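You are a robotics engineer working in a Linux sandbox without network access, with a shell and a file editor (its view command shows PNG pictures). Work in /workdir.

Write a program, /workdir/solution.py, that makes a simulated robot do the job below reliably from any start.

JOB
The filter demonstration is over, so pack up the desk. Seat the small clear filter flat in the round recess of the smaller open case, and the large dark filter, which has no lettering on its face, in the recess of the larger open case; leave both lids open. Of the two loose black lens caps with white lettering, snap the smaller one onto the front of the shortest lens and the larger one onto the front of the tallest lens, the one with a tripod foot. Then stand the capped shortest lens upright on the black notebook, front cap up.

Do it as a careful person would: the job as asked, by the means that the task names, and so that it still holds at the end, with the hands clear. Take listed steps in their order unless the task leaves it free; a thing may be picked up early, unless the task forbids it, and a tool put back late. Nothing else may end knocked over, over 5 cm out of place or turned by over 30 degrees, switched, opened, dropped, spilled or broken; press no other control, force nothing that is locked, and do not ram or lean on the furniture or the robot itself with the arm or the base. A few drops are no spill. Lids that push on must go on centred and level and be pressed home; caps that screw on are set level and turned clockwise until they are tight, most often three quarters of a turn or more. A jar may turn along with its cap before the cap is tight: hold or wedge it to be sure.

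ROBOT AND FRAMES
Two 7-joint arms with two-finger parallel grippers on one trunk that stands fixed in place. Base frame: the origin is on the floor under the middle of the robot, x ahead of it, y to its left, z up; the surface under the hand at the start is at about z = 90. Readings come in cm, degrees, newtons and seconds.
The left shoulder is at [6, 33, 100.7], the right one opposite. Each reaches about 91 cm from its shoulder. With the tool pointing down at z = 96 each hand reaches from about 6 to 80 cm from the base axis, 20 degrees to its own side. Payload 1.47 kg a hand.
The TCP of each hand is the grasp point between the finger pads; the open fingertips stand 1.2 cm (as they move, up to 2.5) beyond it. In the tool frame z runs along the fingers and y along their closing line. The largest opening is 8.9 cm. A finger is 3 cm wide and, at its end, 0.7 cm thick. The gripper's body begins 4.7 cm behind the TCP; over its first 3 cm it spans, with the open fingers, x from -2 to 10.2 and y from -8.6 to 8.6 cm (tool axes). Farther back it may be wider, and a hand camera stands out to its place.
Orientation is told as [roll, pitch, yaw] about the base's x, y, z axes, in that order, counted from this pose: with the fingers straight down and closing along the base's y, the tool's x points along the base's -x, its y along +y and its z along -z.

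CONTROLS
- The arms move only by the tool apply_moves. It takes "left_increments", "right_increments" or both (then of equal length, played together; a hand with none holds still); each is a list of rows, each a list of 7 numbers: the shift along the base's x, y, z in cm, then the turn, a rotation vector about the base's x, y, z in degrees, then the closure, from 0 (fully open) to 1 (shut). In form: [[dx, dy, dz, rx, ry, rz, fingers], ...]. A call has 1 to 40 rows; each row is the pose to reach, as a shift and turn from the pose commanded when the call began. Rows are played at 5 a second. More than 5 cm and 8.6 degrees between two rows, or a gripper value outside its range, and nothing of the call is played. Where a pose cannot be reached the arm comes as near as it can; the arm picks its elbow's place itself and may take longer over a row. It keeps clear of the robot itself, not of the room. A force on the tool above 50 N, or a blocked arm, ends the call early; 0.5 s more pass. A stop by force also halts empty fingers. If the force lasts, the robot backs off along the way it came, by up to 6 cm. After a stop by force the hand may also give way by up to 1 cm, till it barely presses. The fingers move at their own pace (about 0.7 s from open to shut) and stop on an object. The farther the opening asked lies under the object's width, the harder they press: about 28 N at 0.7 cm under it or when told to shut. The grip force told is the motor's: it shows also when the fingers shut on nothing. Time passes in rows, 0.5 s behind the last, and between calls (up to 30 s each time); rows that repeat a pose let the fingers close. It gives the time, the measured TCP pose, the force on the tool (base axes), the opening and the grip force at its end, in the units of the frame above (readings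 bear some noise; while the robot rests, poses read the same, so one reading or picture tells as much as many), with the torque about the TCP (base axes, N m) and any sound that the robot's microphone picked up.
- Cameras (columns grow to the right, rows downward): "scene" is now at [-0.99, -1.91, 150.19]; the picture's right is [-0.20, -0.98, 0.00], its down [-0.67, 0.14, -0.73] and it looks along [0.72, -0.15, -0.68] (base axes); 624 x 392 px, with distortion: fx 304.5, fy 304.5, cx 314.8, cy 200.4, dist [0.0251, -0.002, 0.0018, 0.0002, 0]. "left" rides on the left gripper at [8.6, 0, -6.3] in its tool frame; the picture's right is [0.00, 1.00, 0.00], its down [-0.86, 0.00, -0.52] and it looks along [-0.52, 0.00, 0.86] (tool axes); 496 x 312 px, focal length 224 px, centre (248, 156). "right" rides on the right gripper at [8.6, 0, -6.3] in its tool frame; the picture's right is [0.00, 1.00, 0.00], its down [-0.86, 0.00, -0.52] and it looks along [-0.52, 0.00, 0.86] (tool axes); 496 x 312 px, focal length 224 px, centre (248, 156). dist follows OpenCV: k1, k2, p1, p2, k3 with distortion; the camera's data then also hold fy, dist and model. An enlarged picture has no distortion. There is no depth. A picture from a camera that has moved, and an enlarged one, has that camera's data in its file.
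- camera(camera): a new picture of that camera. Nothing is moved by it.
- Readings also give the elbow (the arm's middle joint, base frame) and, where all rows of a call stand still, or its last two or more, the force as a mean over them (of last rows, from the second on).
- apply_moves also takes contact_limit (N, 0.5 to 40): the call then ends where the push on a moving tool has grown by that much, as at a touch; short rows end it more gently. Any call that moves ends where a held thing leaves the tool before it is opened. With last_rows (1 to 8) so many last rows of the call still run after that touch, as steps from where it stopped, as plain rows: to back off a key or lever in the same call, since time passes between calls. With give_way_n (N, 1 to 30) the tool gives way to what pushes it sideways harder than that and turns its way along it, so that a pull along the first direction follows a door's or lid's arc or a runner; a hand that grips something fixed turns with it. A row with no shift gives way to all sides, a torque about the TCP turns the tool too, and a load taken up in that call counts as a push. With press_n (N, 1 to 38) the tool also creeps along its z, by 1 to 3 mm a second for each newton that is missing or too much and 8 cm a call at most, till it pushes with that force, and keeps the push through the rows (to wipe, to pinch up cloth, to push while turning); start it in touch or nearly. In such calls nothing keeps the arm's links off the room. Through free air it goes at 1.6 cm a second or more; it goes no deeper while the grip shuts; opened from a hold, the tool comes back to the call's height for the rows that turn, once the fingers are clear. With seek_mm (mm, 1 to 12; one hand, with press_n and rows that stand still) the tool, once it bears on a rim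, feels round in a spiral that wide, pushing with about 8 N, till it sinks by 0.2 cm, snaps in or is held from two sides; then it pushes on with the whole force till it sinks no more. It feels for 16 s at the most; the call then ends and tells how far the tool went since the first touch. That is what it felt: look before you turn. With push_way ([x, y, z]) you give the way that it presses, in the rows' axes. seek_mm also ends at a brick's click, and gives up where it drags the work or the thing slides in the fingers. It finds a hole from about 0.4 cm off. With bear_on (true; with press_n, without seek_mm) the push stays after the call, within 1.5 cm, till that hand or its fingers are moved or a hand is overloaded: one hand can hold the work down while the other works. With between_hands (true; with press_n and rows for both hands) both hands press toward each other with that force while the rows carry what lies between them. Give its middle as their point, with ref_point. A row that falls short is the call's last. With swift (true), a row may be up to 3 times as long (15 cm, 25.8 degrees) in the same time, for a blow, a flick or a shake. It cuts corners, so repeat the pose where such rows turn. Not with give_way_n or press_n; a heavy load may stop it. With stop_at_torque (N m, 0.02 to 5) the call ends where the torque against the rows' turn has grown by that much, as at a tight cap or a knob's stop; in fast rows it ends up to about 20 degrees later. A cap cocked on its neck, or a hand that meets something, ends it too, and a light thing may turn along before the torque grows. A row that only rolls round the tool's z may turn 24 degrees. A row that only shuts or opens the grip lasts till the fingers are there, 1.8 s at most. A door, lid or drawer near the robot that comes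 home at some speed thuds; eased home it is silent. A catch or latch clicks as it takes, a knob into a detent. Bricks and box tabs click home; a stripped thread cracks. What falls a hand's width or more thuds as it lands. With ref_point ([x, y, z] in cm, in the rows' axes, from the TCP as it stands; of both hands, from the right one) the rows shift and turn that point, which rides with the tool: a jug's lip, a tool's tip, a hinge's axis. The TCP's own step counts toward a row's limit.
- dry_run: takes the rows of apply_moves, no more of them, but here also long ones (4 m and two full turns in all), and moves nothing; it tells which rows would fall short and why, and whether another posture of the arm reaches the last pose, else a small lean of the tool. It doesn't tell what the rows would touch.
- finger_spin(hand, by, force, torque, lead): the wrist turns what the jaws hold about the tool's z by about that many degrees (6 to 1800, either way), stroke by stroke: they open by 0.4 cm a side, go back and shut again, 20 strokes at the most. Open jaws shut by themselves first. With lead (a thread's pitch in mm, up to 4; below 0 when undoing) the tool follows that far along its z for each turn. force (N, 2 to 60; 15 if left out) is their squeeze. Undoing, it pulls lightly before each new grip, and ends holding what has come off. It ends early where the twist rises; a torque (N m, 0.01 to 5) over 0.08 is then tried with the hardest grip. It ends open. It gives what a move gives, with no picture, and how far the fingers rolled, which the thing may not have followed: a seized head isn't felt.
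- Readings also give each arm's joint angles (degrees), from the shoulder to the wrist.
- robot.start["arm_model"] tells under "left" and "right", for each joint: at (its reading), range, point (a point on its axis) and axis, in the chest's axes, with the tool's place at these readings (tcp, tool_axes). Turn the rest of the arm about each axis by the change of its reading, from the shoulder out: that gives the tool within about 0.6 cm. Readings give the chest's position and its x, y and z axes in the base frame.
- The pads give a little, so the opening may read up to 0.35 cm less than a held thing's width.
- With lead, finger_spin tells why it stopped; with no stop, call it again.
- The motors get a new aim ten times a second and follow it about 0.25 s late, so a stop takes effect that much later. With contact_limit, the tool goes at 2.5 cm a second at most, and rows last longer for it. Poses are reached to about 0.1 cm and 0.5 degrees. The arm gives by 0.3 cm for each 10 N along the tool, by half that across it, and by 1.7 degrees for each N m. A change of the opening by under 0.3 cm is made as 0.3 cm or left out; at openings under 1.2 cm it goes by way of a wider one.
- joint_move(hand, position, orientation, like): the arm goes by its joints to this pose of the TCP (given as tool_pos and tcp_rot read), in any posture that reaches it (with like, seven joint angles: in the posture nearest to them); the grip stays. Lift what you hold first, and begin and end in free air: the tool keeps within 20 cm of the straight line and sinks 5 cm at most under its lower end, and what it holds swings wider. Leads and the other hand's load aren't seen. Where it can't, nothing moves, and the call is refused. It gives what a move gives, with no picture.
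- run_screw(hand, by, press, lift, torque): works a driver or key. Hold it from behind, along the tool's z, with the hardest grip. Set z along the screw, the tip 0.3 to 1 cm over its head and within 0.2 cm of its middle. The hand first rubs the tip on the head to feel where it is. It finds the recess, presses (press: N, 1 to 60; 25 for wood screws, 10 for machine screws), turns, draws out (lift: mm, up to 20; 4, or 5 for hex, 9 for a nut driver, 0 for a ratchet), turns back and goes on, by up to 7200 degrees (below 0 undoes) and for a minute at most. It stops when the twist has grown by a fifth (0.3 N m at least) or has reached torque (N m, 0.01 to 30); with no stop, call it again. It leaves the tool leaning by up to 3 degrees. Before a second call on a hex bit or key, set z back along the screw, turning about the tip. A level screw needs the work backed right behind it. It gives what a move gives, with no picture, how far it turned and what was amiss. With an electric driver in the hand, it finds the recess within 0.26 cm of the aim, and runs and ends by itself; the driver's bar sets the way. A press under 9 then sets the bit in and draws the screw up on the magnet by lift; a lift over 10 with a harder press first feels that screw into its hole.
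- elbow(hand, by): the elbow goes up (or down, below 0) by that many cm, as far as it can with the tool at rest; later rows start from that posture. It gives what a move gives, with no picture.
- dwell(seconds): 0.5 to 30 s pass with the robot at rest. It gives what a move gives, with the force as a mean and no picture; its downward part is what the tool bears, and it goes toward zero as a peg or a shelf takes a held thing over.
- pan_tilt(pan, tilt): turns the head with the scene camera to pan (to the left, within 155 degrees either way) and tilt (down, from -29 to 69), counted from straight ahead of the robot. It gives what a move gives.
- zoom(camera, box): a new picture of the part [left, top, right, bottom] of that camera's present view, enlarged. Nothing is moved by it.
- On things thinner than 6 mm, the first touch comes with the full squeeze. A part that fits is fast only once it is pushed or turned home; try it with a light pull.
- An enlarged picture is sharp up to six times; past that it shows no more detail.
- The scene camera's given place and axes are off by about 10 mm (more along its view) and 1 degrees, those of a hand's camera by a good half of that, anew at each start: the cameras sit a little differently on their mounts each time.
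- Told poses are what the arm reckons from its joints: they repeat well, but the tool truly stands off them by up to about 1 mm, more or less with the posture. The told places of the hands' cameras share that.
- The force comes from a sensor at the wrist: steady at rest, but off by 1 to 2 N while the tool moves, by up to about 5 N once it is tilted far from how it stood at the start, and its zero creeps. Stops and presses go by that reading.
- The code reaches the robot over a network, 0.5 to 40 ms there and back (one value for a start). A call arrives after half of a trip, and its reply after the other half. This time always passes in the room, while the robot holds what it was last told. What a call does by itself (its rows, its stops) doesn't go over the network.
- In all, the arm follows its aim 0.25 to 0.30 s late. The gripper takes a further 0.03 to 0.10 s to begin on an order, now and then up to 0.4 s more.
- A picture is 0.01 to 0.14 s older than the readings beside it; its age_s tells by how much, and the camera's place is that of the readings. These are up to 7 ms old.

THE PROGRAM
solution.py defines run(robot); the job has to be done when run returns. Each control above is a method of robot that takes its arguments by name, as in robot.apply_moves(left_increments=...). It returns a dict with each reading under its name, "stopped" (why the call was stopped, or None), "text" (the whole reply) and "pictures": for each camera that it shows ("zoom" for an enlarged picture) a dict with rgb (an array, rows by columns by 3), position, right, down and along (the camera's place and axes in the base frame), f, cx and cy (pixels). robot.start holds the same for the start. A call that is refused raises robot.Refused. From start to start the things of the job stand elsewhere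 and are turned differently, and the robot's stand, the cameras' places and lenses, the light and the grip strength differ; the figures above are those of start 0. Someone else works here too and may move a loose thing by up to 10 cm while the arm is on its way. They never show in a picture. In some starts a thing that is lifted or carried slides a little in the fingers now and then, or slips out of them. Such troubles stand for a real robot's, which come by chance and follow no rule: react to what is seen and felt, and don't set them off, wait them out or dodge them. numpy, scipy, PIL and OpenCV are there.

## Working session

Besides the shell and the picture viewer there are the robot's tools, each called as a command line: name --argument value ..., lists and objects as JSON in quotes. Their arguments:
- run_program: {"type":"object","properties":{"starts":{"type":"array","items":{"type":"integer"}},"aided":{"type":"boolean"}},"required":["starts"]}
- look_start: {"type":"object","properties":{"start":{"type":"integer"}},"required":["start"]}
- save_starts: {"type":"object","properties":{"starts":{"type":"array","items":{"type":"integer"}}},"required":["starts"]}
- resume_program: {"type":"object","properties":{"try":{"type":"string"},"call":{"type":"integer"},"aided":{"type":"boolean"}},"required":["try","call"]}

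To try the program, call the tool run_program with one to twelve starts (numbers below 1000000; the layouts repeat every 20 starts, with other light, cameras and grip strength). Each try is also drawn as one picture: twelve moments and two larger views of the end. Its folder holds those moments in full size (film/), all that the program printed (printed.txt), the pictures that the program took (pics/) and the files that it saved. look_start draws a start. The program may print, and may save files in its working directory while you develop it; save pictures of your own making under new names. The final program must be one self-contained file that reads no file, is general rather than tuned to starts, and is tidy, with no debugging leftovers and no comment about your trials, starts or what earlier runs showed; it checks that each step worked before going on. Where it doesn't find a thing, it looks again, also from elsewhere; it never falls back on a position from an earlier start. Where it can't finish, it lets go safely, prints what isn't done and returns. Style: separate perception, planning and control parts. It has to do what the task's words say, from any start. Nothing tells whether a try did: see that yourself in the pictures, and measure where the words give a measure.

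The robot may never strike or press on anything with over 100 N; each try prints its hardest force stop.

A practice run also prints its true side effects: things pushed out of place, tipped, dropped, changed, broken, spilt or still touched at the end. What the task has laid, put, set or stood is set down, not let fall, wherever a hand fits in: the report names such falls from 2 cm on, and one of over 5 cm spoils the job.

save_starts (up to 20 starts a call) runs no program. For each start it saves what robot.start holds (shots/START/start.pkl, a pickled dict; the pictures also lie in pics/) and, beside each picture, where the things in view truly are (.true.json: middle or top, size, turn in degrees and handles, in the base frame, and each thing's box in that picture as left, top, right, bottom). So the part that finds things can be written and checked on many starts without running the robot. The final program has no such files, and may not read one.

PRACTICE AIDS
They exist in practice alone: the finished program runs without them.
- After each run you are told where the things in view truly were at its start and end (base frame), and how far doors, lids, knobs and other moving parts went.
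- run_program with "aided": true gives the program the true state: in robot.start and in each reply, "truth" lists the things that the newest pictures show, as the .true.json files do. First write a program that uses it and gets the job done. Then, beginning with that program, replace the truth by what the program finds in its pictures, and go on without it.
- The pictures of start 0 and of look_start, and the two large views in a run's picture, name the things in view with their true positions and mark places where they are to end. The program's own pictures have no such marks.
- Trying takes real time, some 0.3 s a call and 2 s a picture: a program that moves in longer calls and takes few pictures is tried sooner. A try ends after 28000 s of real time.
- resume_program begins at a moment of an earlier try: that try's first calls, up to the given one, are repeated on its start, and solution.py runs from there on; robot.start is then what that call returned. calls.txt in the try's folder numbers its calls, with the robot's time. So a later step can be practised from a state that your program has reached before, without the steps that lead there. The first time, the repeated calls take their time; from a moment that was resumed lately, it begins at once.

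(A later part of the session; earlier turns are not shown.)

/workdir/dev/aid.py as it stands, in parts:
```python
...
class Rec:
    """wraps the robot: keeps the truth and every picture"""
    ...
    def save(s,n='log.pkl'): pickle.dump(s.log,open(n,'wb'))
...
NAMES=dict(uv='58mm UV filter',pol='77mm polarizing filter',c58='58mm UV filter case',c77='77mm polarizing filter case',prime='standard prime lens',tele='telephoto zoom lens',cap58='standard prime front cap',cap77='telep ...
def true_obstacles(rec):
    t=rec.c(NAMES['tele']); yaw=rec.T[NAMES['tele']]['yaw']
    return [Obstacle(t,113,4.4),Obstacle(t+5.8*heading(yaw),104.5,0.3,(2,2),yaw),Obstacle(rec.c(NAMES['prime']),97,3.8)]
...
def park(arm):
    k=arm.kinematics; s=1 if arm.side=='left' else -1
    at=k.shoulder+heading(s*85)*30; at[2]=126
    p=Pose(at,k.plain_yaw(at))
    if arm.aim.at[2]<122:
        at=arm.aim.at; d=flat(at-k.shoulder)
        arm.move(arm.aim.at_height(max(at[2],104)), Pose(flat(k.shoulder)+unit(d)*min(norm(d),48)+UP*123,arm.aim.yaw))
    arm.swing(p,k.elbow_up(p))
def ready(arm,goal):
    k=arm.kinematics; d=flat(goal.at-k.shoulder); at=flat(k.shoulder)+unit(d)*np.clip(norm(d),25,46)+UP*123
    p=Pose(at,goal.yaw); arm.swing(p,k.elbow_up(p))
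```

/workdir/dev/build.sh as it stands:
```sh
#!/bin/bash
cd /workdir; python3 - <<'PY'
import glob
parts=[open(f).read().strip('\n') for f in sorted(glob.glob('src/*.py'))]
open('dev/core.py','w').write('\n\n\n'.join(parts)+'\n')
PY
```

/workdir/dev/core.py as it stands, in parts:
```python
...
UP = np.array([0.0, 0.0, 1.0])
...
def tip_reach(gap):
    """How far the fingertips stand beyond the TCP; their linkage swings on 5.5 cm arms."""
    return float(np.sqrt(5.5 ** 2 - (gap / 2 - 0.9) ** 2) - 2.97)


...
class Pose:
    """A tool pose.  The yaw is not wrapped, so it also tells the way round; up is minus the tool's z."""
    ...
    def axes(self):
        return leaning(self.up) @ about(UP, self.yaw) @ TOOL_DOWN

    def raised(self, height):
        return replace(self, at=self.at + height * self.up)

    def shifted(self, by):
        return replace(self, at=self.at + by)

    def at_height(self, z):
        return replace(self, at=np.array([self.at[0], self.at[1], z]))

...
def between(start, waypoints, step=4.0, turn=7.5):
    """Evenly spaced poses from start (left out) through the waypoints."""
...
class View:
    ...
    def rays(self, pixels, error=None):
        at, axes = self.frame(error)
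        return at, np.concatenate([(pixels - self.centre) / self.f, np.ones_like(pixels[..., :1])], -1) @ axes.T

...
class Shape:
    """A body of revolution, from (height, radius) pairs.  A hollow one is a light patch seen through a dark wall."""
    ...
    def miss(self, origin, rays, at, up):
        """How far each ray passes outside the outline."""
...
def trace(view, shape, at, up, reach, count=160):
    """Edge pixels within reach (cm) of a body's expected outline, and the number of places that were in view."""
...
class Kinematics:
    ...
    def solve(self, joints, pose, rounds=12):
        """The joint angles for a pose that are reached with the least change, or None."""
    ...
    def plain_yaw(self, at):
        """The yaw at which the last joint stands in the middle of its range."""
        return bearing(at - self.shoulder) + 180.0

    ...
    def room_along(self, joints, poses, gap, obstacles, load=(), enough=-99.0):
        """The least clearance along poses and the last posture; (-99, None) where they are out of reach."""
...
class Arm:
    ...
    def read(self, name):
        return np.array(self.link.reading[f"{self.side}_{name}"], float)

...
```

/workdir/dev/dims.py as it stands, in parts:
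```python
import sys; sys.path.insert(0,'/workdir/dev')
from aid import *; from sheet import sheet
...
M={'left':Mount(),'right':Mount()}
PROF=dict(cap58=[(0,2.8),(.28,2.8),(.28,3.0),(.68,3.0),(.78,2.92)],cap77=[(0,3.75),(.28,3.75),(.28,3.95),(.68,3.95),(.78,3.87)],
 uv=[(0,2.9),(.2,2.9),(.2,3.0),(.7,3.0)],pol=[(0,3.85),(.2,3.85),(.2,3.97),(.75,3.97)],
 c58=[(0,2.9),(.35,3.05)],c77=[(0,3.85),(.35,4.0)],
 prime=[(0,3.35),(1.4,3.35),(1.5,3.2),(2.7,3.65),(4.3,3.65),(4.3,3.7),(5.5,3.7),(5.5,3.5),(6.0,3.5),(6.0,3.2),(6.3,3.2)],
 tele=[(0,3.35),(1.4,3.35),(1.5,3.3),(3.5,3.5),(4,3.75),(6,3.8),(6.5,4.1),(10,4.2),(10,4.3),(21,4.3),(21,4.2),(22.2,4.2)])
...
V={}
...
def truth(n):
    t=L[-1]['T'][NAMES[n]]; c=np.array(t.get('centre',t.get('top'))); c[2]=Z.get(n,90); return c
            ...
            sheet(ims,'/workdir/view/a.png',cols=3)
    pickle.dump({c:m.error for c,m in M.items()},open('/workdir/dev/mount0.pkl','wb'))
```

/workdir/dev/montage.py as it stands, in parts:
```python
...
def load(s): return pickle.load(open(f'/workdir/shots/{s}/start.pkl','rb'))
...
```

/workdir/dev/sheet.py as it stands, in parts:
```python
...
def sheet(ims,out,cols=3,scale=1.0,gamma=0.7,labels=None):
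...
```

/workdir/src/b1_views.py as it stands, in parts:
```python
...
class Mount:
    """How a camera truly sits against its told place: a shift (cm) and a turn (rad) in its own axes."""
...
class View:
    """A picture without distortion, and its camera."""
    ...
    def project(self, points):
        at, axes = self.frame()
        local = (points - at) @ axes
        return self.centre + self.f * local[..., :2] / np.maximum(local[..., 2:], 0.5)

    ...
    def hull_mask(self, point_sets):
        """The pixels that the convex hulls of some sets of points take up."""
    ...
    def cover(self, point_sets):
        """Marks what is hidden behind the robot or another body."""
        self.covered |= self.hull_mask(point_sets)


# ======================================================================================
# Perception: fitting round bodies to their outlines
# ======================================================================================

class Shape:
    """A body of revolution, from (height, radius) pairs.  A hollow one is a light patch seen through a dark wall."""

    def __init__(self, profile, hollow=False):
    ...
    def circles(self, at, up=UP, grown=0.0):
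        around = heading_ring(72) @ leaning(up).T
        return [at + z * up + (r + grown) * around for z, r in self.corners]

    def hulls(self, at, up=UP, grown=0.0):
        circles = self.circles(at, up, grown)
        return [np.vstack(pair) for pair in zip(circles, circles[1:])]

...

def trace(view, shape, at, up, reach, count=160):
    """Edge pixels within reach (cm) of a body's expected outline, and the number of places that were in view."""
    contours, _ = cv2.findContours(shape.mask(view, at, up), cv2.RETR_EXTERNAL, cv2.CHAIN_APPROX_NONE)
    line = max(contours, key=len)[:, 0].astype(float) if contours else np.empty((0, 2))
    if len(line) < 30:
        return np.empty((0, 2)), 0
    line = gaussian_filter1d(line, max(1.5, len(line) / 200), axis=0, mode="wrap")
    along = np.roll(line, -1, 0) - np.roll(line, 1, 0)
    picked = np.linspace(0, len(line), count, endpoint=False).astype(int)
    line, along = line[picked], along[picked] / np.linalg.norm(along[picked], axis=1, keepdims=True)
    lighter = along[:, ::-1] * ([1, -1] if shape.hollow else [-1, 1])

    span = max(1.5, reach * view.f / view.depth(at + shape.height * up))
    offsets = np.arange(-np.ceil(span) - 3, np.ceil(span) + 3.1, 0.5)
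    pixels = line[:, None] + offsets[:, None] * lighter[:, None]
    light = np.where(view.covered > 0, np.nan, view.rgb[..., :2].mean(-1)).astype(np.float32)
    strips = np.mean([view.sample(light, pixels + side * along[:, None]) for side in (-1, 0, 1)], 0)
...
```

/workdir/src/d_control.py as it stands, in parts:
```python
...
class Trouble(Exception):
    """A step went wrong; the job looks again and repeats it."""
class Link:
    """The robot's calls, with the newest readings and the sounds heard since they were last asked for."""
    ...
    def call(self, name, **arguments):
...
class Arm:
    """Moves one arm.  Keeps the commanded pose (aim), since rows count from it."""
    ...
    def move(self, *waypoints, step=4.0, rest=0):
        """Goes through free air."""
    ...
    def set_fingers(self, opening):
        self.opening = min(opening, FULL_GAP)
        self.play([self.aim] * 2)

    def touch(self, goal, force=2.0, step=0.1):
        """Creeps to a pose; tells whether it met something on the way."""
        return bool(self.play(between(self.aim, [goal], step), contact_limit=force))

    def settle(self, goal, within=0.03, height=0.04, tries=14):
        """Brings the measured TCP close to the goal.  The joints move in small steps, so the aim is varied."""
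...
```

View /workdir/view/a.png

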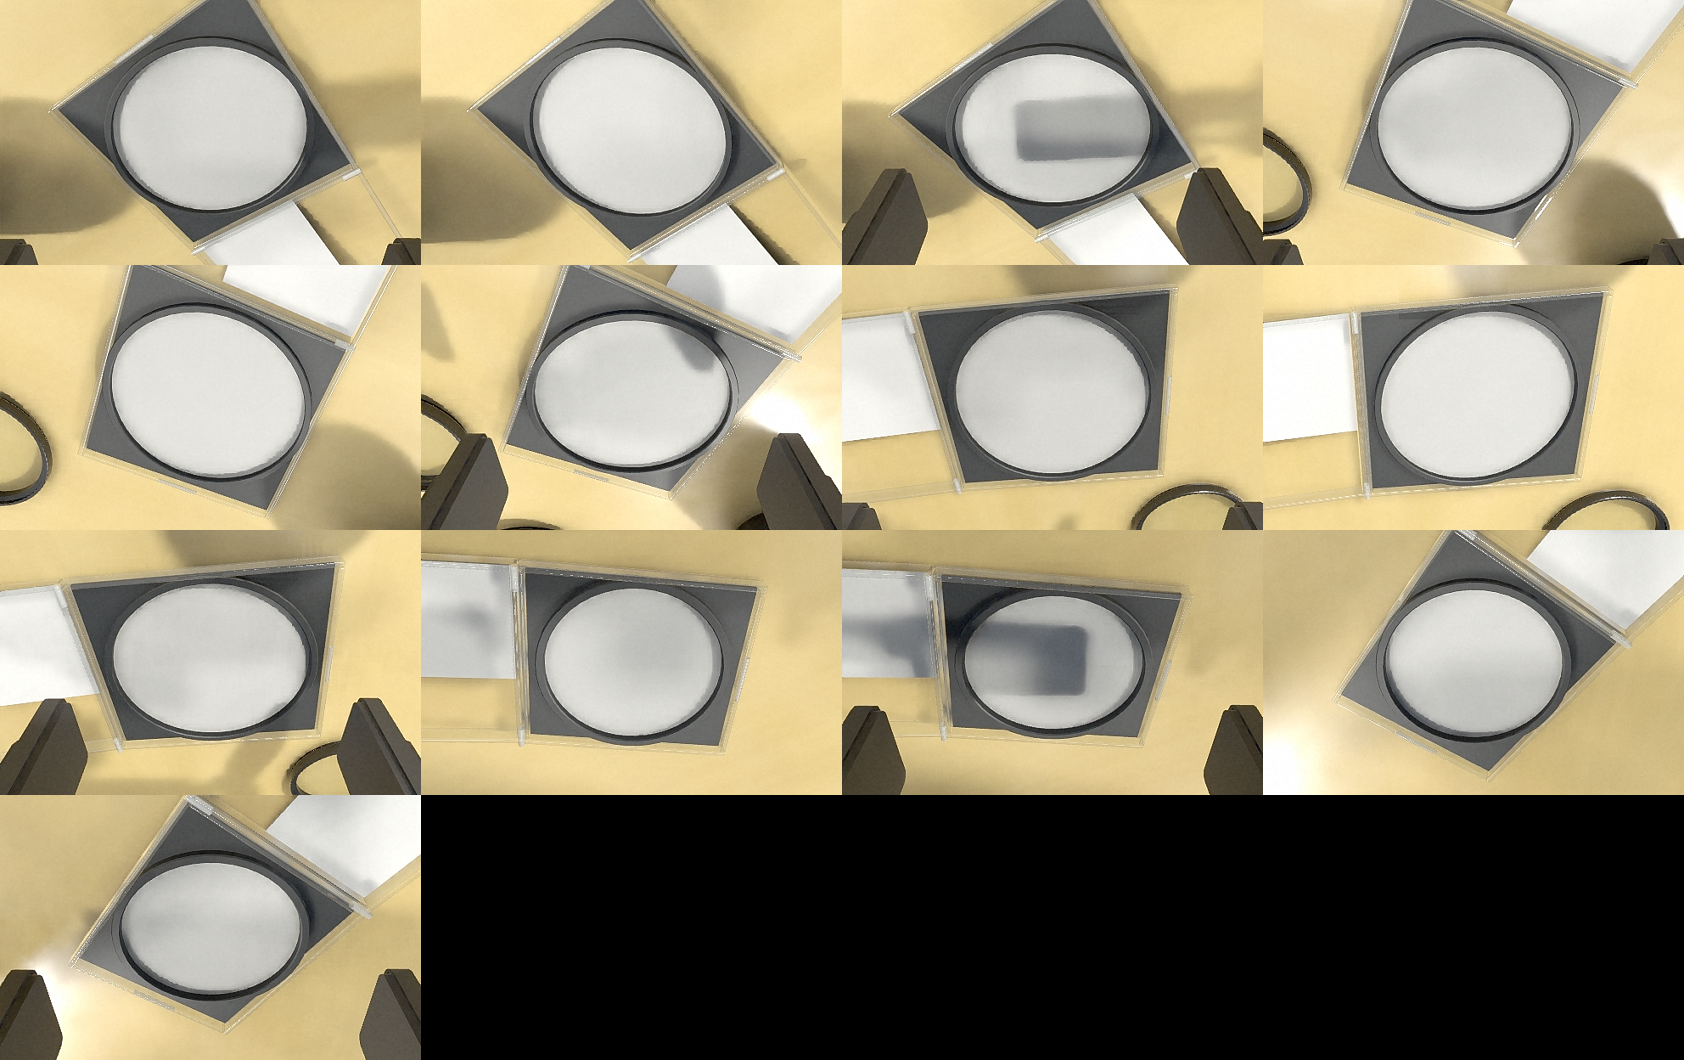

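View /workdir/view/b.png

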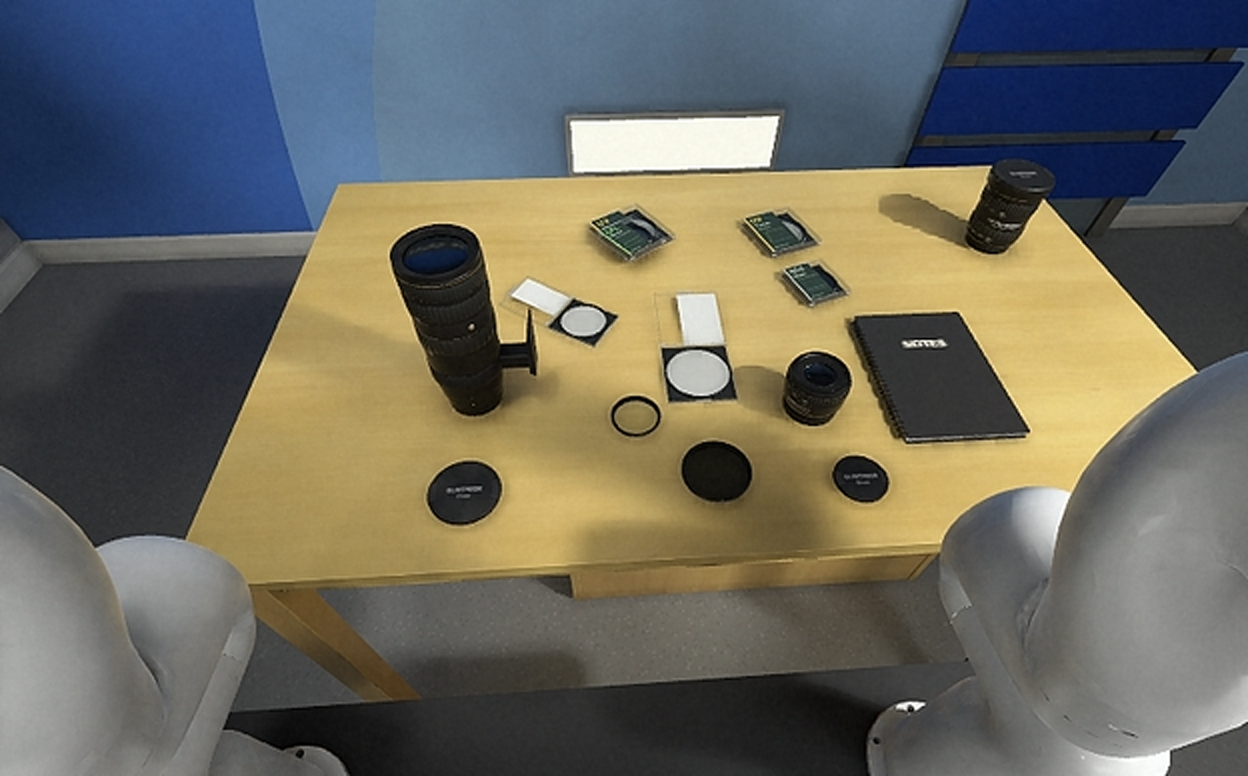

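```bash
cd /workdir; cat > dev/dims2.py <<'E'
import sys; sys.path.insert(0,'/workdir/dev')
from dims import *
m0=pickle.load(open('/workdir/dev/mount0.pkl','rb'))
for c in M: M[c].error=m0[c]
# shape parameters free
def shapes(p):
    return dict(c58=Shape([(0,p[0]),(p[2],p[1])],True),c77=Shape([(0,p[3]),(p[5],p[4])],True),
      uv=Shape([(0,2.9),(.2,2.9),(.2,p[6]),(p[7],p[6])]),pol=Shape([(0,3.85),(.2,3.85),(.2,p[8]),(p[9],p[8])]),
      cap58=Shape([(0,2.8),(.28,2.8),(.28,p[10]),(p[11]-.1,p[10]),(p[11],p[10]-.08)]))
names=['cap58','pol','uv','c77','c58']
p=np.array([3.05,3.15,.4,4.0,4.1,.4,3.0,.7,3.95,.75,3.0,.78]); P={n:truth(n)+[-.04,-.07,0] for n in names}; e6=M['right'].error
for reach in (.3,.12,.08):
    S=shapes(p); E=[(n,v,trace(v,S[n],P[n],UP,reach)[0]) for n in names for v in V[n]]
    def res(x,parts=False):
        S=shapes(x[6:18]); r=[]
        for n,v,e in E:
            i=names.index(n); z=90+(x[28+i-3] if i>2 else 0)
            r.append(S[n].miss(*v.rays(e,x[:6]),np.r_[x[18+2*i:20+2*i],z],UP))
        return r if parts else np.concatenate(r)
    x0=np.r_[e6,p,np.concatenate([P[n][:2] for n in names]),P['c77'][2]-90,P['c58'][2]-90]
    x=least_squares(res,x0,loss='cauchy',f_scale=reach/6,x_scale=np.r_[1,1,1,.05,.05,.05,np.ones(len(x0)-6)]).x
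    e6=M['right'].error=x[:6]; p=x[6:18]
    for i,n in enumerate(names): P[n]=np.r_[x[18+2*i:20+2*i],90+(x[28+i-3] if i>2 else 0)]
print(e6[:3].round(3),np.degrees(e6[3:]).round(3)); print(p.round(3))
for n in names: print(n,(P[n]-truth(n)).round(3),[(len(r),round(float(np.median(np.abs(r)))*1000)) for (m,v,e),r in zip(E,res(x,True)) if m==n])
ims=[]
for (n,v,e),r in [z for z in zip(E,res(x,True)) if z[0][0][:2] in('c7','c5','uv')][::3]:
    im=cv2.resize(v.rgb[:,:,::-1],None,fx=2,fy=2,interpolation=cv2.INTER_CUBIC).clip(0,255).astype(np.uint8).copy()
    for q,d in zip(e,r): cv2.circle(im,tuple(((q+.5)*2-.5).round().astype(int).tolist()),2,(0,255,0) if abs(d)<.02 else (0,0,255) if d>0 else (255,0,0),-1)
    ims.append(im)
sheet(ims,'/workdir/view/a.png',cols=3,scale=1.3)
E
time python3 dev/dims2.py
```

```text
[ 0.028 -0.367  0.416] [-0.491 -0.026  0.157]
[3.091 3.088 0.256 4.042 4.034 0.251 2.992 0.667 3.932 0.722 3.017 0.719]
cap58 [-0.051 -0.054  0.   ] [(160, 21), (148, 16), (160, 11), (136, 24), (140, 33), (125, 16), (138, 32), (160, 7), (154, 11)]
pol [-0.035 -0.066  0.   ] [(159, 11), (157, 11), (160, 27), (153, 28), (151, 10), (153, 21), (160, 14), (157, 17), (160, 23)]
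uv [-0.036 -0.073  0.   ] [(142, 11), (146, 7), (136, 5), (158, 8), (155, 12)]
c77 [-0.044 -0.073  0.005] [(160, 16), (160, 9), (160, 15), (160, 4), (160, 5), (160, 5), (160, 4), (160, 3), (160, 8)]
c58 [-0.029 -0.077  0.036] [(160, 3), (160, 17), (160, 9), (160, 5)]
real	0m2.763s
user	0m4.016s
sys	0m0.327s
```

View /workdir/view/a.png

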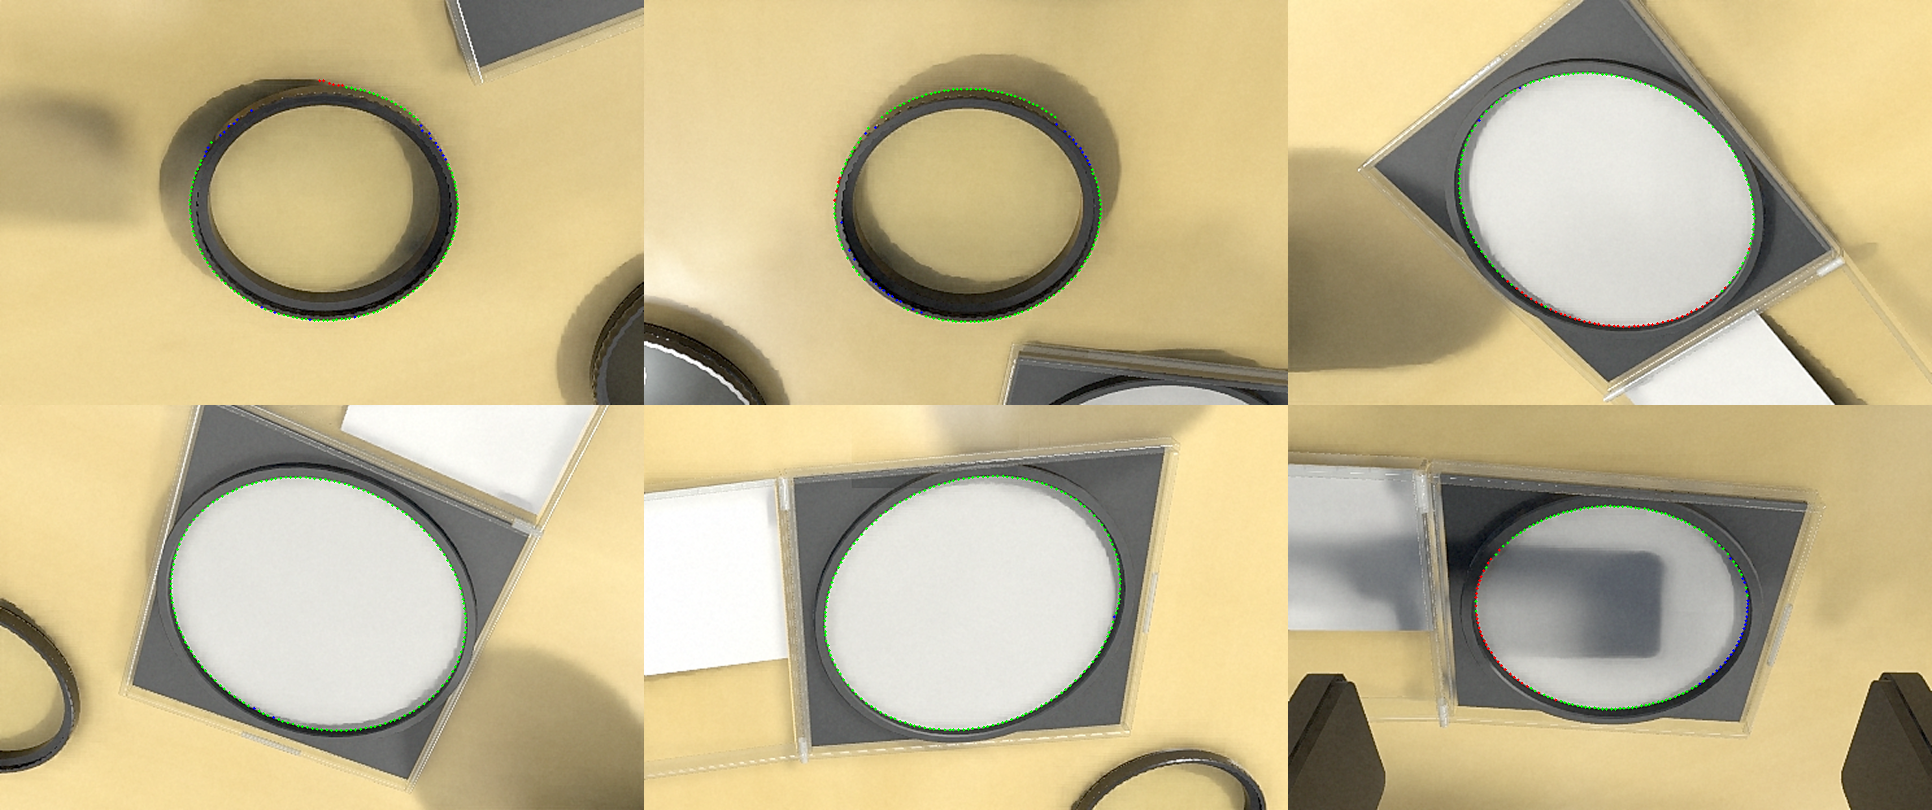

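```bash
cd /workdir; cat >> src/b1_views.py <<'E'


@dataclass(frozen=True)
class Fit:
    """A round body's pose, the share of its outline that was in view, and the share of that found in place."""
    at: np.ndarray
    up: np.ndarray
    seen: float = 0.0
    support: float = 0.0


def fit(shape, views, at, up=UP, height=0.02, tilt=0.05, reaches=(0.6, 0.3, 0.12, 0.08), mount=None):
    """Fits a body to its outlines.  Its height and tilt may be off by about so much; a given mount is fitted too."""
    prior = np.r_[at, up[:2], np.zeros(6 if mount else 0)]
    spread = np.r_[9, 9, height, [np.radians(tilt)] * 2, [0.6] * 3, [0.012] * 3][:len(prior)]
    state = np.r_[at, up[:2], mount.error if mount else []]

    def pose(x):
        return x[:3], np.r_[x[3:5], np.sqrt(max(0.1, 1 - x[3:5] @ x[3:5]))]

    def misses(x):
        return np.concatenate([shape.miss(*view.rays(edge, x[5:] if mount else None), *pose(x))
                               for view, (edge, _) in zip(views, traces)])

    for reach in reaches:
        traces = [trace(view, shape, *pose(state), reach) for view in views]
        if sum(len(edge) for edge, _ in traces) < 20:
            return Fit(at, up)
        for scale in (reach / 2, reach / 4, reach / 6, reach / 6):
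            miss = misses(state)
            slopes = np.column_stack([(misses(state + 1e-4 * step) - miss) / 1e-4 for step in np.eye(len(state))])
            weighted = slopes.T / (1 + (miss / scale) ** 2) / max(0.07, reach / 2) ** 2
            state = state - np.linalg.solve(weighted @ slopes + np.diag(spread ** -2),
                                            weighted @ miss + (state - prior) / spread ** 2)
        if mount:
            mount.error = state[5:]
    seen = sum(count for _, count in traces)
    close = np.abs(misses(state)) < max(0.05, reaches[-1] / 2)
    return Fit(*pose(state), seen / (EDGE_POINTS * len(views)), close.sum() / seen)
E
python3 - <<'E'
s=open('/workdir/src/b1_views.py').read()
s=s.replace("def trace(view, shape, at, up, reach, count=160):","EDGE_POINTS = 160\n\n\ndef trace(view, shape, at, up, reach):").replace("np.linspace(0, len(line), count, endpoint=False)","np.linspace(0, len(line), EDGE_POINTS, endpoint=False)")
open('/workdir/src/b1_views.py','w').write(s)
E
dev/build.sh
cat > dev/dims3.py <<'E'
import sys; sys.path.insert(0,'/workdir/dev')
from dims import *
import time
S=dict(c58=Shape([(0,3.09),(.25,3.09)],True),c77=Shape([(0,4.04),(.25,4.04)],True),
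      uv=Shape([(0,2.9),(.2,2.9),(.2,2.99),(.67,2.99)]),pol=Shape([(0,3.85),(.2,3.85),(.2,3.935),(.72,3.935)]),
      cap58=Shape([(0,2.8),(.28,2.8),(.28,3.01),(.63,3.01),(.73,2.93)]),cap77=Shape([(0,3.75),(.28,3.75),(.28,3.96),(.63,3.96),(.73,3.88)]),
      prime=Shape(PROF['prime']),tele=Shape(PROF['tele']))
if __name__=='__main__':
  for n,idx in (('c77',[0,1,3,4,6,7]),('c77',range(9)),('pol',[0,1,3,4,6,7]),('pol',range(9)),('cap58',[0,1,3,4,6,7]),('cap58',range(9)),('uv',range(5)),('cap77',range(11))):
    m=M[V[n][0].cam]; m.error=np.zeros(6); t=time.time()
    f=fit(S[n],[V[n][i] for i in idx],truth(n)+[.3,.2,0],reaches=(1.2,.8,.5,.3,.12,.08),mount=m)
    print(n,len(idx),m.error[:3].round(3),np.degrees(m.error[3:]).round(2),(f.at-truth(n)).round(3),round(f.seen,2),round(f.support,2),round(time.time()-t,2))
    if n!='cap77': print('      single views of c58/uv:',[(fit(S[k],[v],truth(k)).at-truth(k))[:2].round(2).tolist() for k in('c58','uv') for v in V[k][:4]])
  M['right'].error=np.r_[0.028,-0.367,0.416,np.radians([-0.491,-0.026,0.157])]
  ims=[]
  for n in('prime','tele'):
    f=fit(S[n],V[n],truth(n)); print(n,(f.at-truth(n)).round(3),f.seen,f.support,[(fit(S[n],[v],truth(n)).at-truth(n))[:2].round(2).tolist() for v in V[n]])
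    Zs=[];Rs=[]
    for v in V[n]:
        e,_=trace(v,S[n],f.at,UP,.25); o,r=v.rays(e); d=S[n].miss(o,r,f.at,UP)
        o=o-f.at; al=(S[n].profile[:,0]-o[2])/r[:,2:]; b=np.hypot(o[0]+al*r[:,:1],o[1]+al*r[:,1:2])-S[n].profile[:,1]; Zs+=list(S[n].profile[b.argmin(1),0]); Rs+=list(d)
        im=cv2.resize(v.rgb[:,:,::-1],None,fx=2,fy=2,interpolation=cv2.INTER_CUBIC).clip(0,255).astype(np.uint8).copy()
        for q,dd in zip(e,d): cv2.circle(im,tuple(((q+.5)*2-.5).round().astype(int).tolist()),3,(0,255,0) if abs(dd)<.04 else (0,0,255) if dd>0 else (255,0,0),-1)
        ims.append(im)
    Zs=np.round(Zs,1);Rs=np.array(Rs); print([(float(z),int((Zs==z).sum()),round(float(np.median(Rs[Zs==z])),2)) for z in np.unique(Zs)])
  sheet(ims,'/workdir/view/a.png',cols=4,scale=1,gamma=.55)
E
python3 dev/dims3.py
```

```text
c77 6 [ 0.034 -0.389  0.428] [-0.52 -0.04  0.18] [-0.039 -0.076  0.001] 1.0 1.0 0.21
      single views of c58/uv: [[-0.03, -0.08], [-0.02, -0.06], [-0.04, -0.09], [-0.03, -0.08], [-0.01, -0.09], [-0.03, -0.06], [-0.03, -0.08], [-0.04, -0.05]]
c77 9 [ 0.02  -0.367  0.414] [-0.47 -0.01  0.21] [-0.045 -0.071  0.001] 1.0 0.97 0.3
      single views of c58/uv: [[-0.04, -0.07], [-0.03, -0.04], [-0.05, -0.1], [-0.03, -0.1], [-0.02, -0.08], [-0.04, -0.07], [-0.04, -0.07], [-0.04, -0.06]]
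pol 6 [ 0.054 -0.349  0.41 ] [-0.44 -0.08  0.1 ] [-0.036 -0.061  0.001] 1.0 0.83 0.21
      single views of c58/uv: [[-0.05, -0.08], [-0.05, -0.06], [-0.03, -0.1], [-0.01, -0.11], [-0.03, -0.09], [-0.03, -0.07], [-0.05, -0.08], [-0.03, -0.06]]
pol 9 [ 0.002 -0.355  0.398] [-0.45  0.05  0.05] [-0.036 -0.069  0.001] 1.0 0.82 0.32
      single views of c58/uv: [[-0.04, -0.07], [-0.03, -0.04], [-0.05, -0.1], [-0.03, -0.1], [-0.02, -0.08], [-0.02, -0.08], [-0.05, -0.07], [-0.04, -0.06]]
cap58 6 [ 0.03  -0.351  0.364] [-0.49 -0.05  0.21] [-0.068 -0.059  0.001] 1.0 0.76 0.23
      single views of c58/uv: [[-0.05, -0.06], [-0.05, -0.04], [-0.04, -0.11], [-0.04, -0.12], [-0.04, -0.07], [-0.07, -0.07], [-0.07, -0.06], [-0.03, -0.07]]
cap58 9 [ 0.038 -0.376  0.423] [-0.55 -0.07  0.25] [-0.052 -0.054  0.001] 1.0 0.77 0.33
      single views of c58/uv: [[-0.05, -0.06], [-0.04, -0.04], [-0.05, -0.11], [-0.03, -0.1], [-0.03, -0.07], [-0.06, -0.05], [-0.05, -0.07], [-0.04, -0.07]]
uv 5 [-0.01  -0.408  0.43 ] [-0.66  0.11 -0.2 ] [-0.035 -0.078  0.001] 1.0 0.82 0.19
      single views of c58/uv: [[-0.05, -0.07], [-0.03, -0.05], [-0.04, -0.11], [-0.02, -0.09], [-0.03, -0.08], [-0.03, -0.08], [-0.04, -0.08], [-0.04, -0.07]]
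cap77 11 [-0.335 -0.38  -1.019] [ 0.12  0.22 -0.29] [ 0.035 -0.019 -0.001] 1.0 0.9 0.43
prime [-0.06  -0.062 -0.017] 1.0 0.5229166666666667 [[-0.06, -0.08], [-0.09, 0.05], [-0.06, -0.07], [-0.05, -0.08], [-0.07, -0.05], [-0.05, -0.06]]
[(0.0, 176, -0.18), (2.7, 93, -0.15), (3.0, 6, -0.08), (4.3, 47, -0.02), (4.5, 8, -0.01), (4.8, 7, -0.01), (5.0, 11, 0.01), (5.3, 11, 0.0), (5.5, 207, -0.03), (6.0, 320, -0.02)]
tele [ 0.024 -0.044  0.045] 0.9770833333333333 0.6417910447761194 [[0.04, -0.07], [0.02, -0.12], [-0.0, -0.04], [0.01, 0.01], [0.05, -0.01], [0.04, -0.01]]
[(0.0, 56, -0.25), (4.0, 2, 0.04), (6.5, 54, 0.06), (6.8, 3, 0.08), (7.4, 2, 0.06), (10.0, 46, -0.08), (10.3, 4, -0.16), (10.6, 4, -0.18), (10.9, 6, -0.12), (11.2, 5, -0.11), (11.5, 1, -0.26), (11.8, 7, -0.08), (12.1, 4, -0.06), (12.4, 3, -0.06), (12.7, 8, -0.06), (13.0, 1, -0.06), (13.3, 8, -0.06), (13.6, 4, -0.06), (13.9, 7, -0.1), (14.2, 8, -0.17), (14.5, 4, -0.11), (14.8, 6, -0.11), (15.1, 4, -0.09), (15.4, 6, -0.07), (15.6, 5, -0.06), (15.9, 7, -0.03), (16.2, 6, -0.03), (16.5, 5, -0.0), (16.8, 8, 0.01), (17.1, 7, 0.02), (17.4, 10, 0.03), (17.7, 3, -0.12), (18.0, 8, -0.01), (18.3, 8, 0.0), (18.6, 7, 0.01), (18.9, 7, 0.02), (19.2, 9, 0.03), (19.5, 8, 0.03), (19.8, 9, 0.01), (20.1, 7, 0.02), (20.4, 10, 0.04), (20.7, 9, 0.04), (21.0, 57, 0.04), (22.2, 439, 0.01)]
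```

View /workdir/view/a.png

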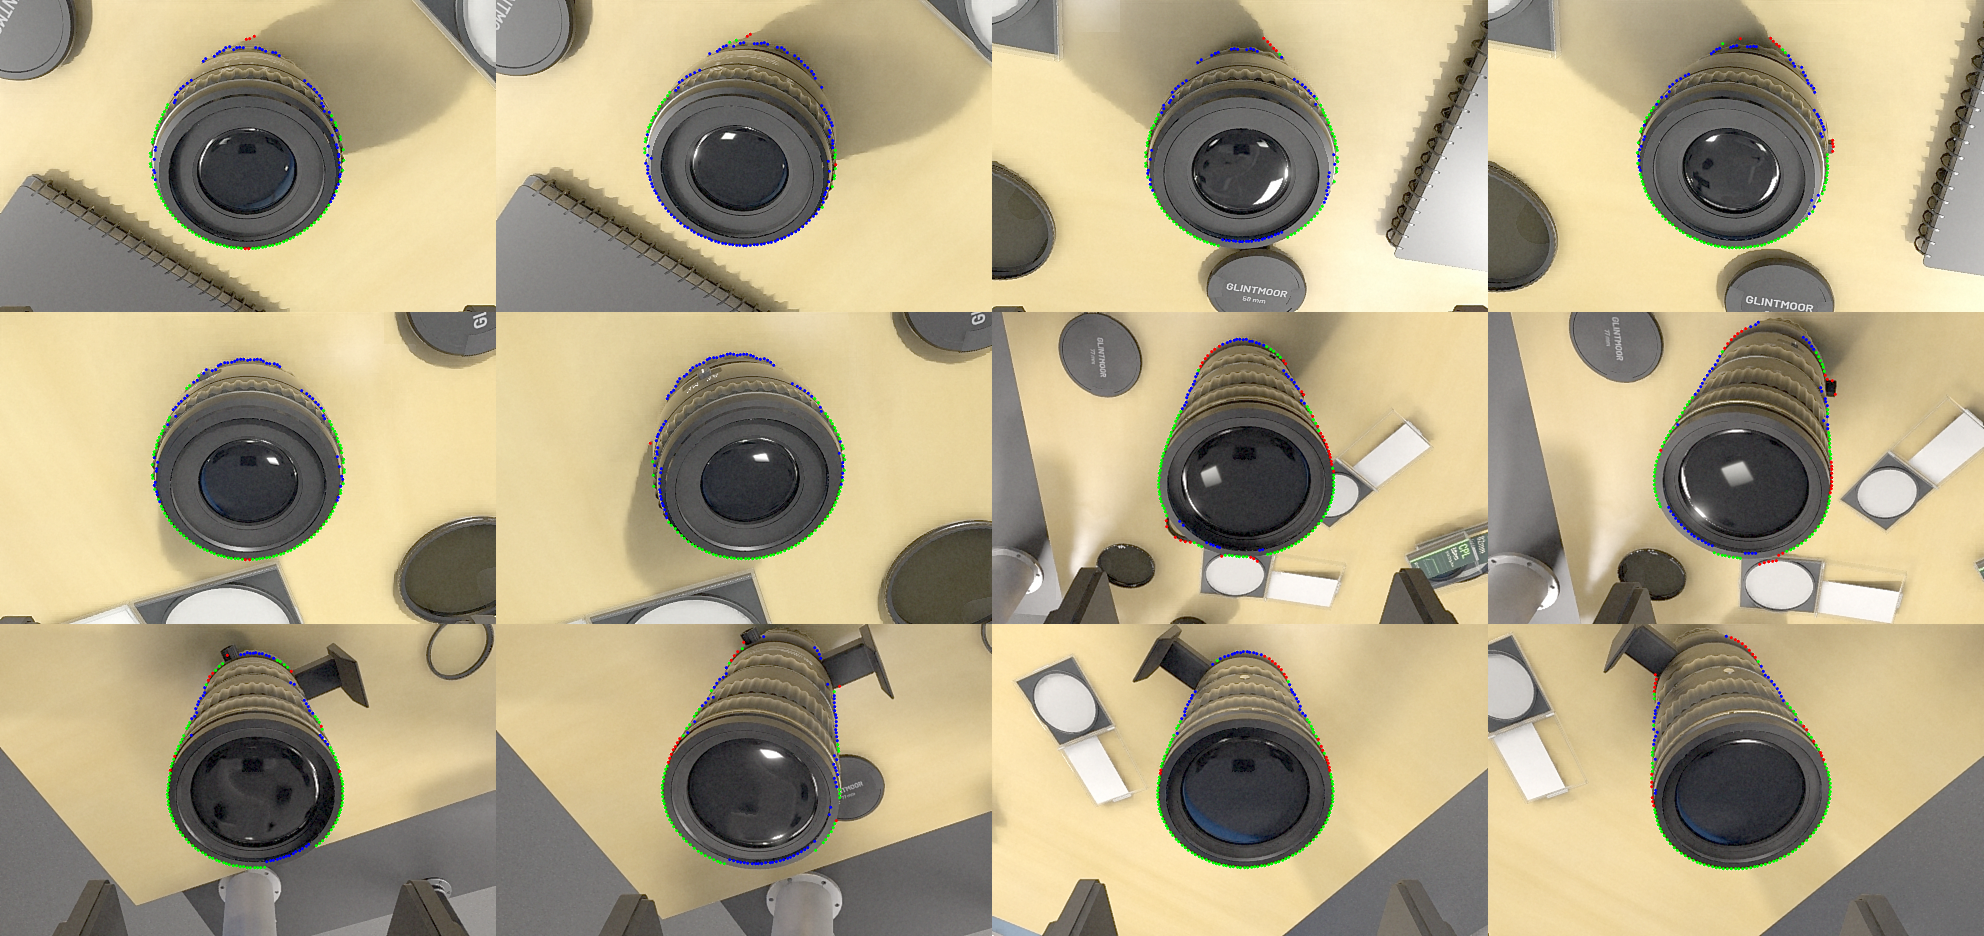

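```bash
cd /workdir; cat >> src/d_control.py <<'E'


class Camera:
    """Takes enlarged pictures; these have no distortion."""

    def __init__(self, link, name):
        self.link, self.name, self.mount = link, name, Mount()
        self.whole = View(link.reading["pictures"][name], self.mount)

    def zoom(self, points=None):
        """A picture of the part of the view that holds these points, or of all of it."""
        low, high = np.zeros(2), np.array(self.whole.size, float)
        if points is not None:
            pixels = self.whole.project(points)
            middle, half = (pixels.max(0) + pixels.min(0)) / 2, np.ptp(pixels, axis=0) / 2 + 4
            half = np.minimum(np.clip((half / high).max(), 0.06, 0.5) * high, high / 2)
            middle = np.clip(middle, half, high - half)
            low, high = middle - half, middle + half
        box = [*map(int, np.round(np.r_[low, high]))]
        return View(self.link.call("zoom", camera=self.name, box=box)["pictures"]["zoom"], self.mount)


class HandCamera(Camera):
    def __init__(self, link, arm):
        super().__init__(link, arm.side)
        self.arm, pose = arm, arm.pose
        self.offset, self.turn = (self.whole.told_at - pose.at) @ pose.axes, pose.axes.T @ self.whole.told_axes

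    def from_pose(self, pose):
        """The whole view's geometry with the tool at a pose."""
        self.whole.told_at, self.whole.told_axes = pose.at + pose.axes @ self.offset, pose.axes @ self.turn
        return self.whole

    def zoom(self, points=None):
        pose = self.arm.pose
        self.from_pose(pose)
        view = super().zoom(points)
        view.cover(finger_hulls(pose, self.arm.gap))
        return view
E
python3 - <<'E'
s=open('/workdir/src/b1_views.py').read()
s=s.replace('''        self.covered |= self.hull_mask(point_sets)
''','''        self.covered |= self.hull_mask(point_sets)


def finger_hulls(pose, gap):
    """What the fingers hide, as sets of points."""
    tip = tip_reach(gap)
    return [pose.at + np.array([(x, side * y, z) for x in (-1.75, 1.75) for y in (gap / 2 - 0.2, gap / 2 + thick)
                                for z in (tip - back, tip - 5)]) @ pose.axes.T
            for side in (-1, 1) for thick, back in ((0.95, -0.2), (1.7, 0.8))]
''')
open('/workdir/src/b1_views.py','w').write(s)
E
dev/build.sh
cat > dev/exp.py <<'E'
from aid import *
S=dict(c58=Shape([(0,3.09),(.25,3.09)],True),c77=Shape([(0,4.04),(.25,4.04)],True),
      uv=Shape([(0,2.9),(.2,2.9),(.2,2.99),(.67,2.99)]),pol=Shape([(0,3.85),(.2,3.85),(.2,3.935),(.72,3.935)]),
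      cap58=Shape([(0,2.8),(.28,2.8),(.28,3.01),(.63,3.01),(.73,2.93)]),cap77=Shape([(0,3.75),(.28,3.75),(.28,3.96),(.63,3.96),(.73,3.88)]),
      prime=Shape([(0,3.17),(1.4,3.2),(2.7,3.5),(4.3,3.62),(4.3,3.68),(5.5,3.67),(5.5,3.48),(6.0,3.48),(6.0,3.2),(6.3,3.2)]),
      tele=Shape([(0,3.12),(1.4,3.3),(3.5,3.5),(4,3.78),(6,3.8),(6.5,4.16),(10,4.2),(15,4.22),(18,4.3),(21,4.33),(21,4.21),(22.2,4.21)]))
Z=dict(c58=90.32,c77=90.32)
class X:
    def __init__(s,robot):
        s.rec=Rec(robot); s.link=Link(s.rec); s.A={k:Arm(s.link,k) for k in('left','right')}; s.C={k:HandCamera(s.link,a) for k,a in s.A.items()}
        for a in s.A.values(): park(a)
        s.link.call('pan_tilt',pan=-5,tilt=50); s.scene(); s.obs=true_obstacles(s.rec); s.P={}
    def scene(s): s.rec.tag='scene'; s.link.call('zoom',camera='scene',box=[0,0,624,392])
    def use(s,k): s.a=s.A[k]; s.c=s.C[k]; s.k=s.a.kinematics
    def truth(s,n): c=s.rec.c(NAMES[n]); c[2]=Z.get(n,90); return c
    def tell(s,*ns):
        for n in ns: t=s.rec.T[NAMES[n]]; print('   truth',n,t.get('centre',t.get('top')),'tilt',t.get('tilt'),'yaw',t.get('yaw'),t.get('foot_top_z'))
    def go(s,p,gap=8.9,obs=None,**kw):
        a=s.a; z=max(a.aim.at[2],p.at[2])
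        for path in ([a.aim.at_height(z),p.at_height(z),p],[a.aim.at_height(max(z,102)),p.at_height(max(z,102)),p],[a.aim.at_height(118),p.at_height(118),p]):
            room,q=s.k.room_along(a.joints,between(a.aim,path,2),gap,s.obs if obs is None else obs)
            if room>.8: a.move(*path,rest=1); return
        raise Trouble(f'no path {room}')
    def view(s,n,at,tag='',cover=None):
        s.rec.tag=n+tag; v=s.c.zoom(np.vstack(S[n].circles(at,UP,1.5)))
        if cover: v.cover(cover)
        return v
    def calibrate(s,n,spins=(-120,0,120)):
        c=s.truth(n); V=[]
        for spin in spins:
            for h,dx,dy in ((7,0,0),(15,3,6)):
                p=Pose(c+UP*h,s.k.plain_yaw(c)+spin); p=p.shifted(p.axes@[dx,dy*np.sign(spin+.1),0])
                try: s.go(p)
                except Trouble: continue
                V.append(s.view(n,c))
        f=fit(S[n],V,c,reaches=(1.4,.9,.5,.3,.12,.08),mount=s.c.mount); print('cal',len(V),s.c.mount.error.round(3),f.at-c,f.support)
    def pick(s,n,yaw,tip):
        a=s.a; c=s.truth(n); D=2*S[n].radius; g=min(8.9,D+1.4)
        a.set_fingers(8.9); s.go(Pose(c+UP*6,yaw)); f=fit(S[n],[s.view(n,c,'-pick')],c); print('pick',n,(f.at-c).round(3),round(f.support,2))
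        a.set_fingers(g); p=Pose(f.at,yaw); a.move(p.raised(tip_reach(g)+.4)); hit=a.touch(p.raised(tip_reach(g)-.3))
        table=a.pose.at[2]-tip_reach(a.gap); print('  table',hit,round(table,3),a.gap)
        p=p.at_height(table+tip+tip_reach(D+.05)); a.move(p); a.settle(p); a.set_fingers(D-.9); print('  grip',a.gap,a.read('gripper_force'),(a.pose.at-p.at).round(3))
        s.held=n; s.local=(f.at-a.pose.at)@a.pose.axes; print('  local0',s.local.round(3))
        a.move(p.raised(.5),p.raised(4),step=1,rest=1); s.inhand()
    def inhand(s,keep=True):
        p=s.a.pose; at=p.at+p.axes@s.local; v=s.view(s.held,at,'-held')
        f=fit(S[s.held],[v],at,p.up,reaches=(.3,.12,.08)); g=fit(S[s.held],[v],at,p.up,height=.3,tilt=3,reaches=(.3,.12,.08))
        print('  held',((f.at-p.at)@p.axes).round(3),round(f.seen,2),round(f.support,2),'free',((g.at-p.at)@p.axes).round(3),np.degrees(g.up@p.axes)[:2].round(1),round(g.support,2))
        if keep: s.local=(f.at-p.at)@p.axes
    def over(s,n,yaw,h):
        c=s.P.get(n,s.truth(n)); top=S[n].height if n in('prime','tele') else 0
        p=Pose(c+UP*(top+h),yaw); p=p.shifted(-p.axes@s.local); s.go(p.shifted(p.axes@[-2,0,0]),s.a.gap)
        p=s.a.pose; f=fit(S[n],[s.view(n,c,'-over',S[s.held].hulls(p.at+p.axes@s.local,p.up,.3))],c)
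        print('  over',n,(f.at-s.truth(n)).round(3),round(f.seen,2),round(f.support,2)); s.P[n]=f.at; return f.at+UP*top
    def lower(s,at,yaw,above=.7,below=.2,force=2):
        a=s.a; p=Pose(at,yaw); p=p.shifted(-p.axes@s.local); a.move(p.at_height(a.aim.at[2]),p.raised(above)); a.settle(p.raised(above),height=.1)
        hit=a.touch(p.raised(-below),force); q=a.pose; e=q.at+q.axes@s.local-at; return hit,e.round(3)
E
cat > solution.py <<'E'
import sys; sys.path.insert(0,'/workdir/dev')
from exp import *
def run(robot):
    x=X(robot); x.use('right'); a=x.a; ready(a,Pose(np.array([45,-13,100]),200.)); x.calibrate('c77')
    try:
      for n,c,yaw in(('uv','c58',192.),('pol','c77',225.)):
        x.pick(n,yaw if n=='uv' else 180.,.4)
        for off in ([.35,0],[.25,0],[.15,0],[.08,0],[0,.25],[0,.15],[0,0]):
            at=x.over(c,yaw,7); print('off',off,x.lower(at+np.r_[off,0],yaw))
            if any(off): a.move(a.aim.raised(1.5),step=.5)
        x.inhand(False); x.tell(n,c)
        a.move(a.aim.raised(.06)); print(a.pose.at); a.set_fingers(2*S[n].radius+.45); print(a.gap); a.move(a.aim.raised(1),a.aim.raised(4),step=1,rest=1); a.set_fingers(8.9)
        x.view(n,x.P[c],'-done'); x.tell(n,c)
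        for k in range(2):
            g=2*S[n].radius-.8; a.set_fingers(g); p=Pose(x.P[c]+UP*(S[n].height+tip_reach(g)),yaw-90*k); a.move(p.raised(2),p.raised(.6)); print('probe',a.touch(p.raised(-.3)),(a.pose.at[2]-tip_reach(a.gap)-x.P[c][2]).round(3)); a.move(p.raised(3))
    finally: x.rec.save()
E
```

```text
(no output)
```

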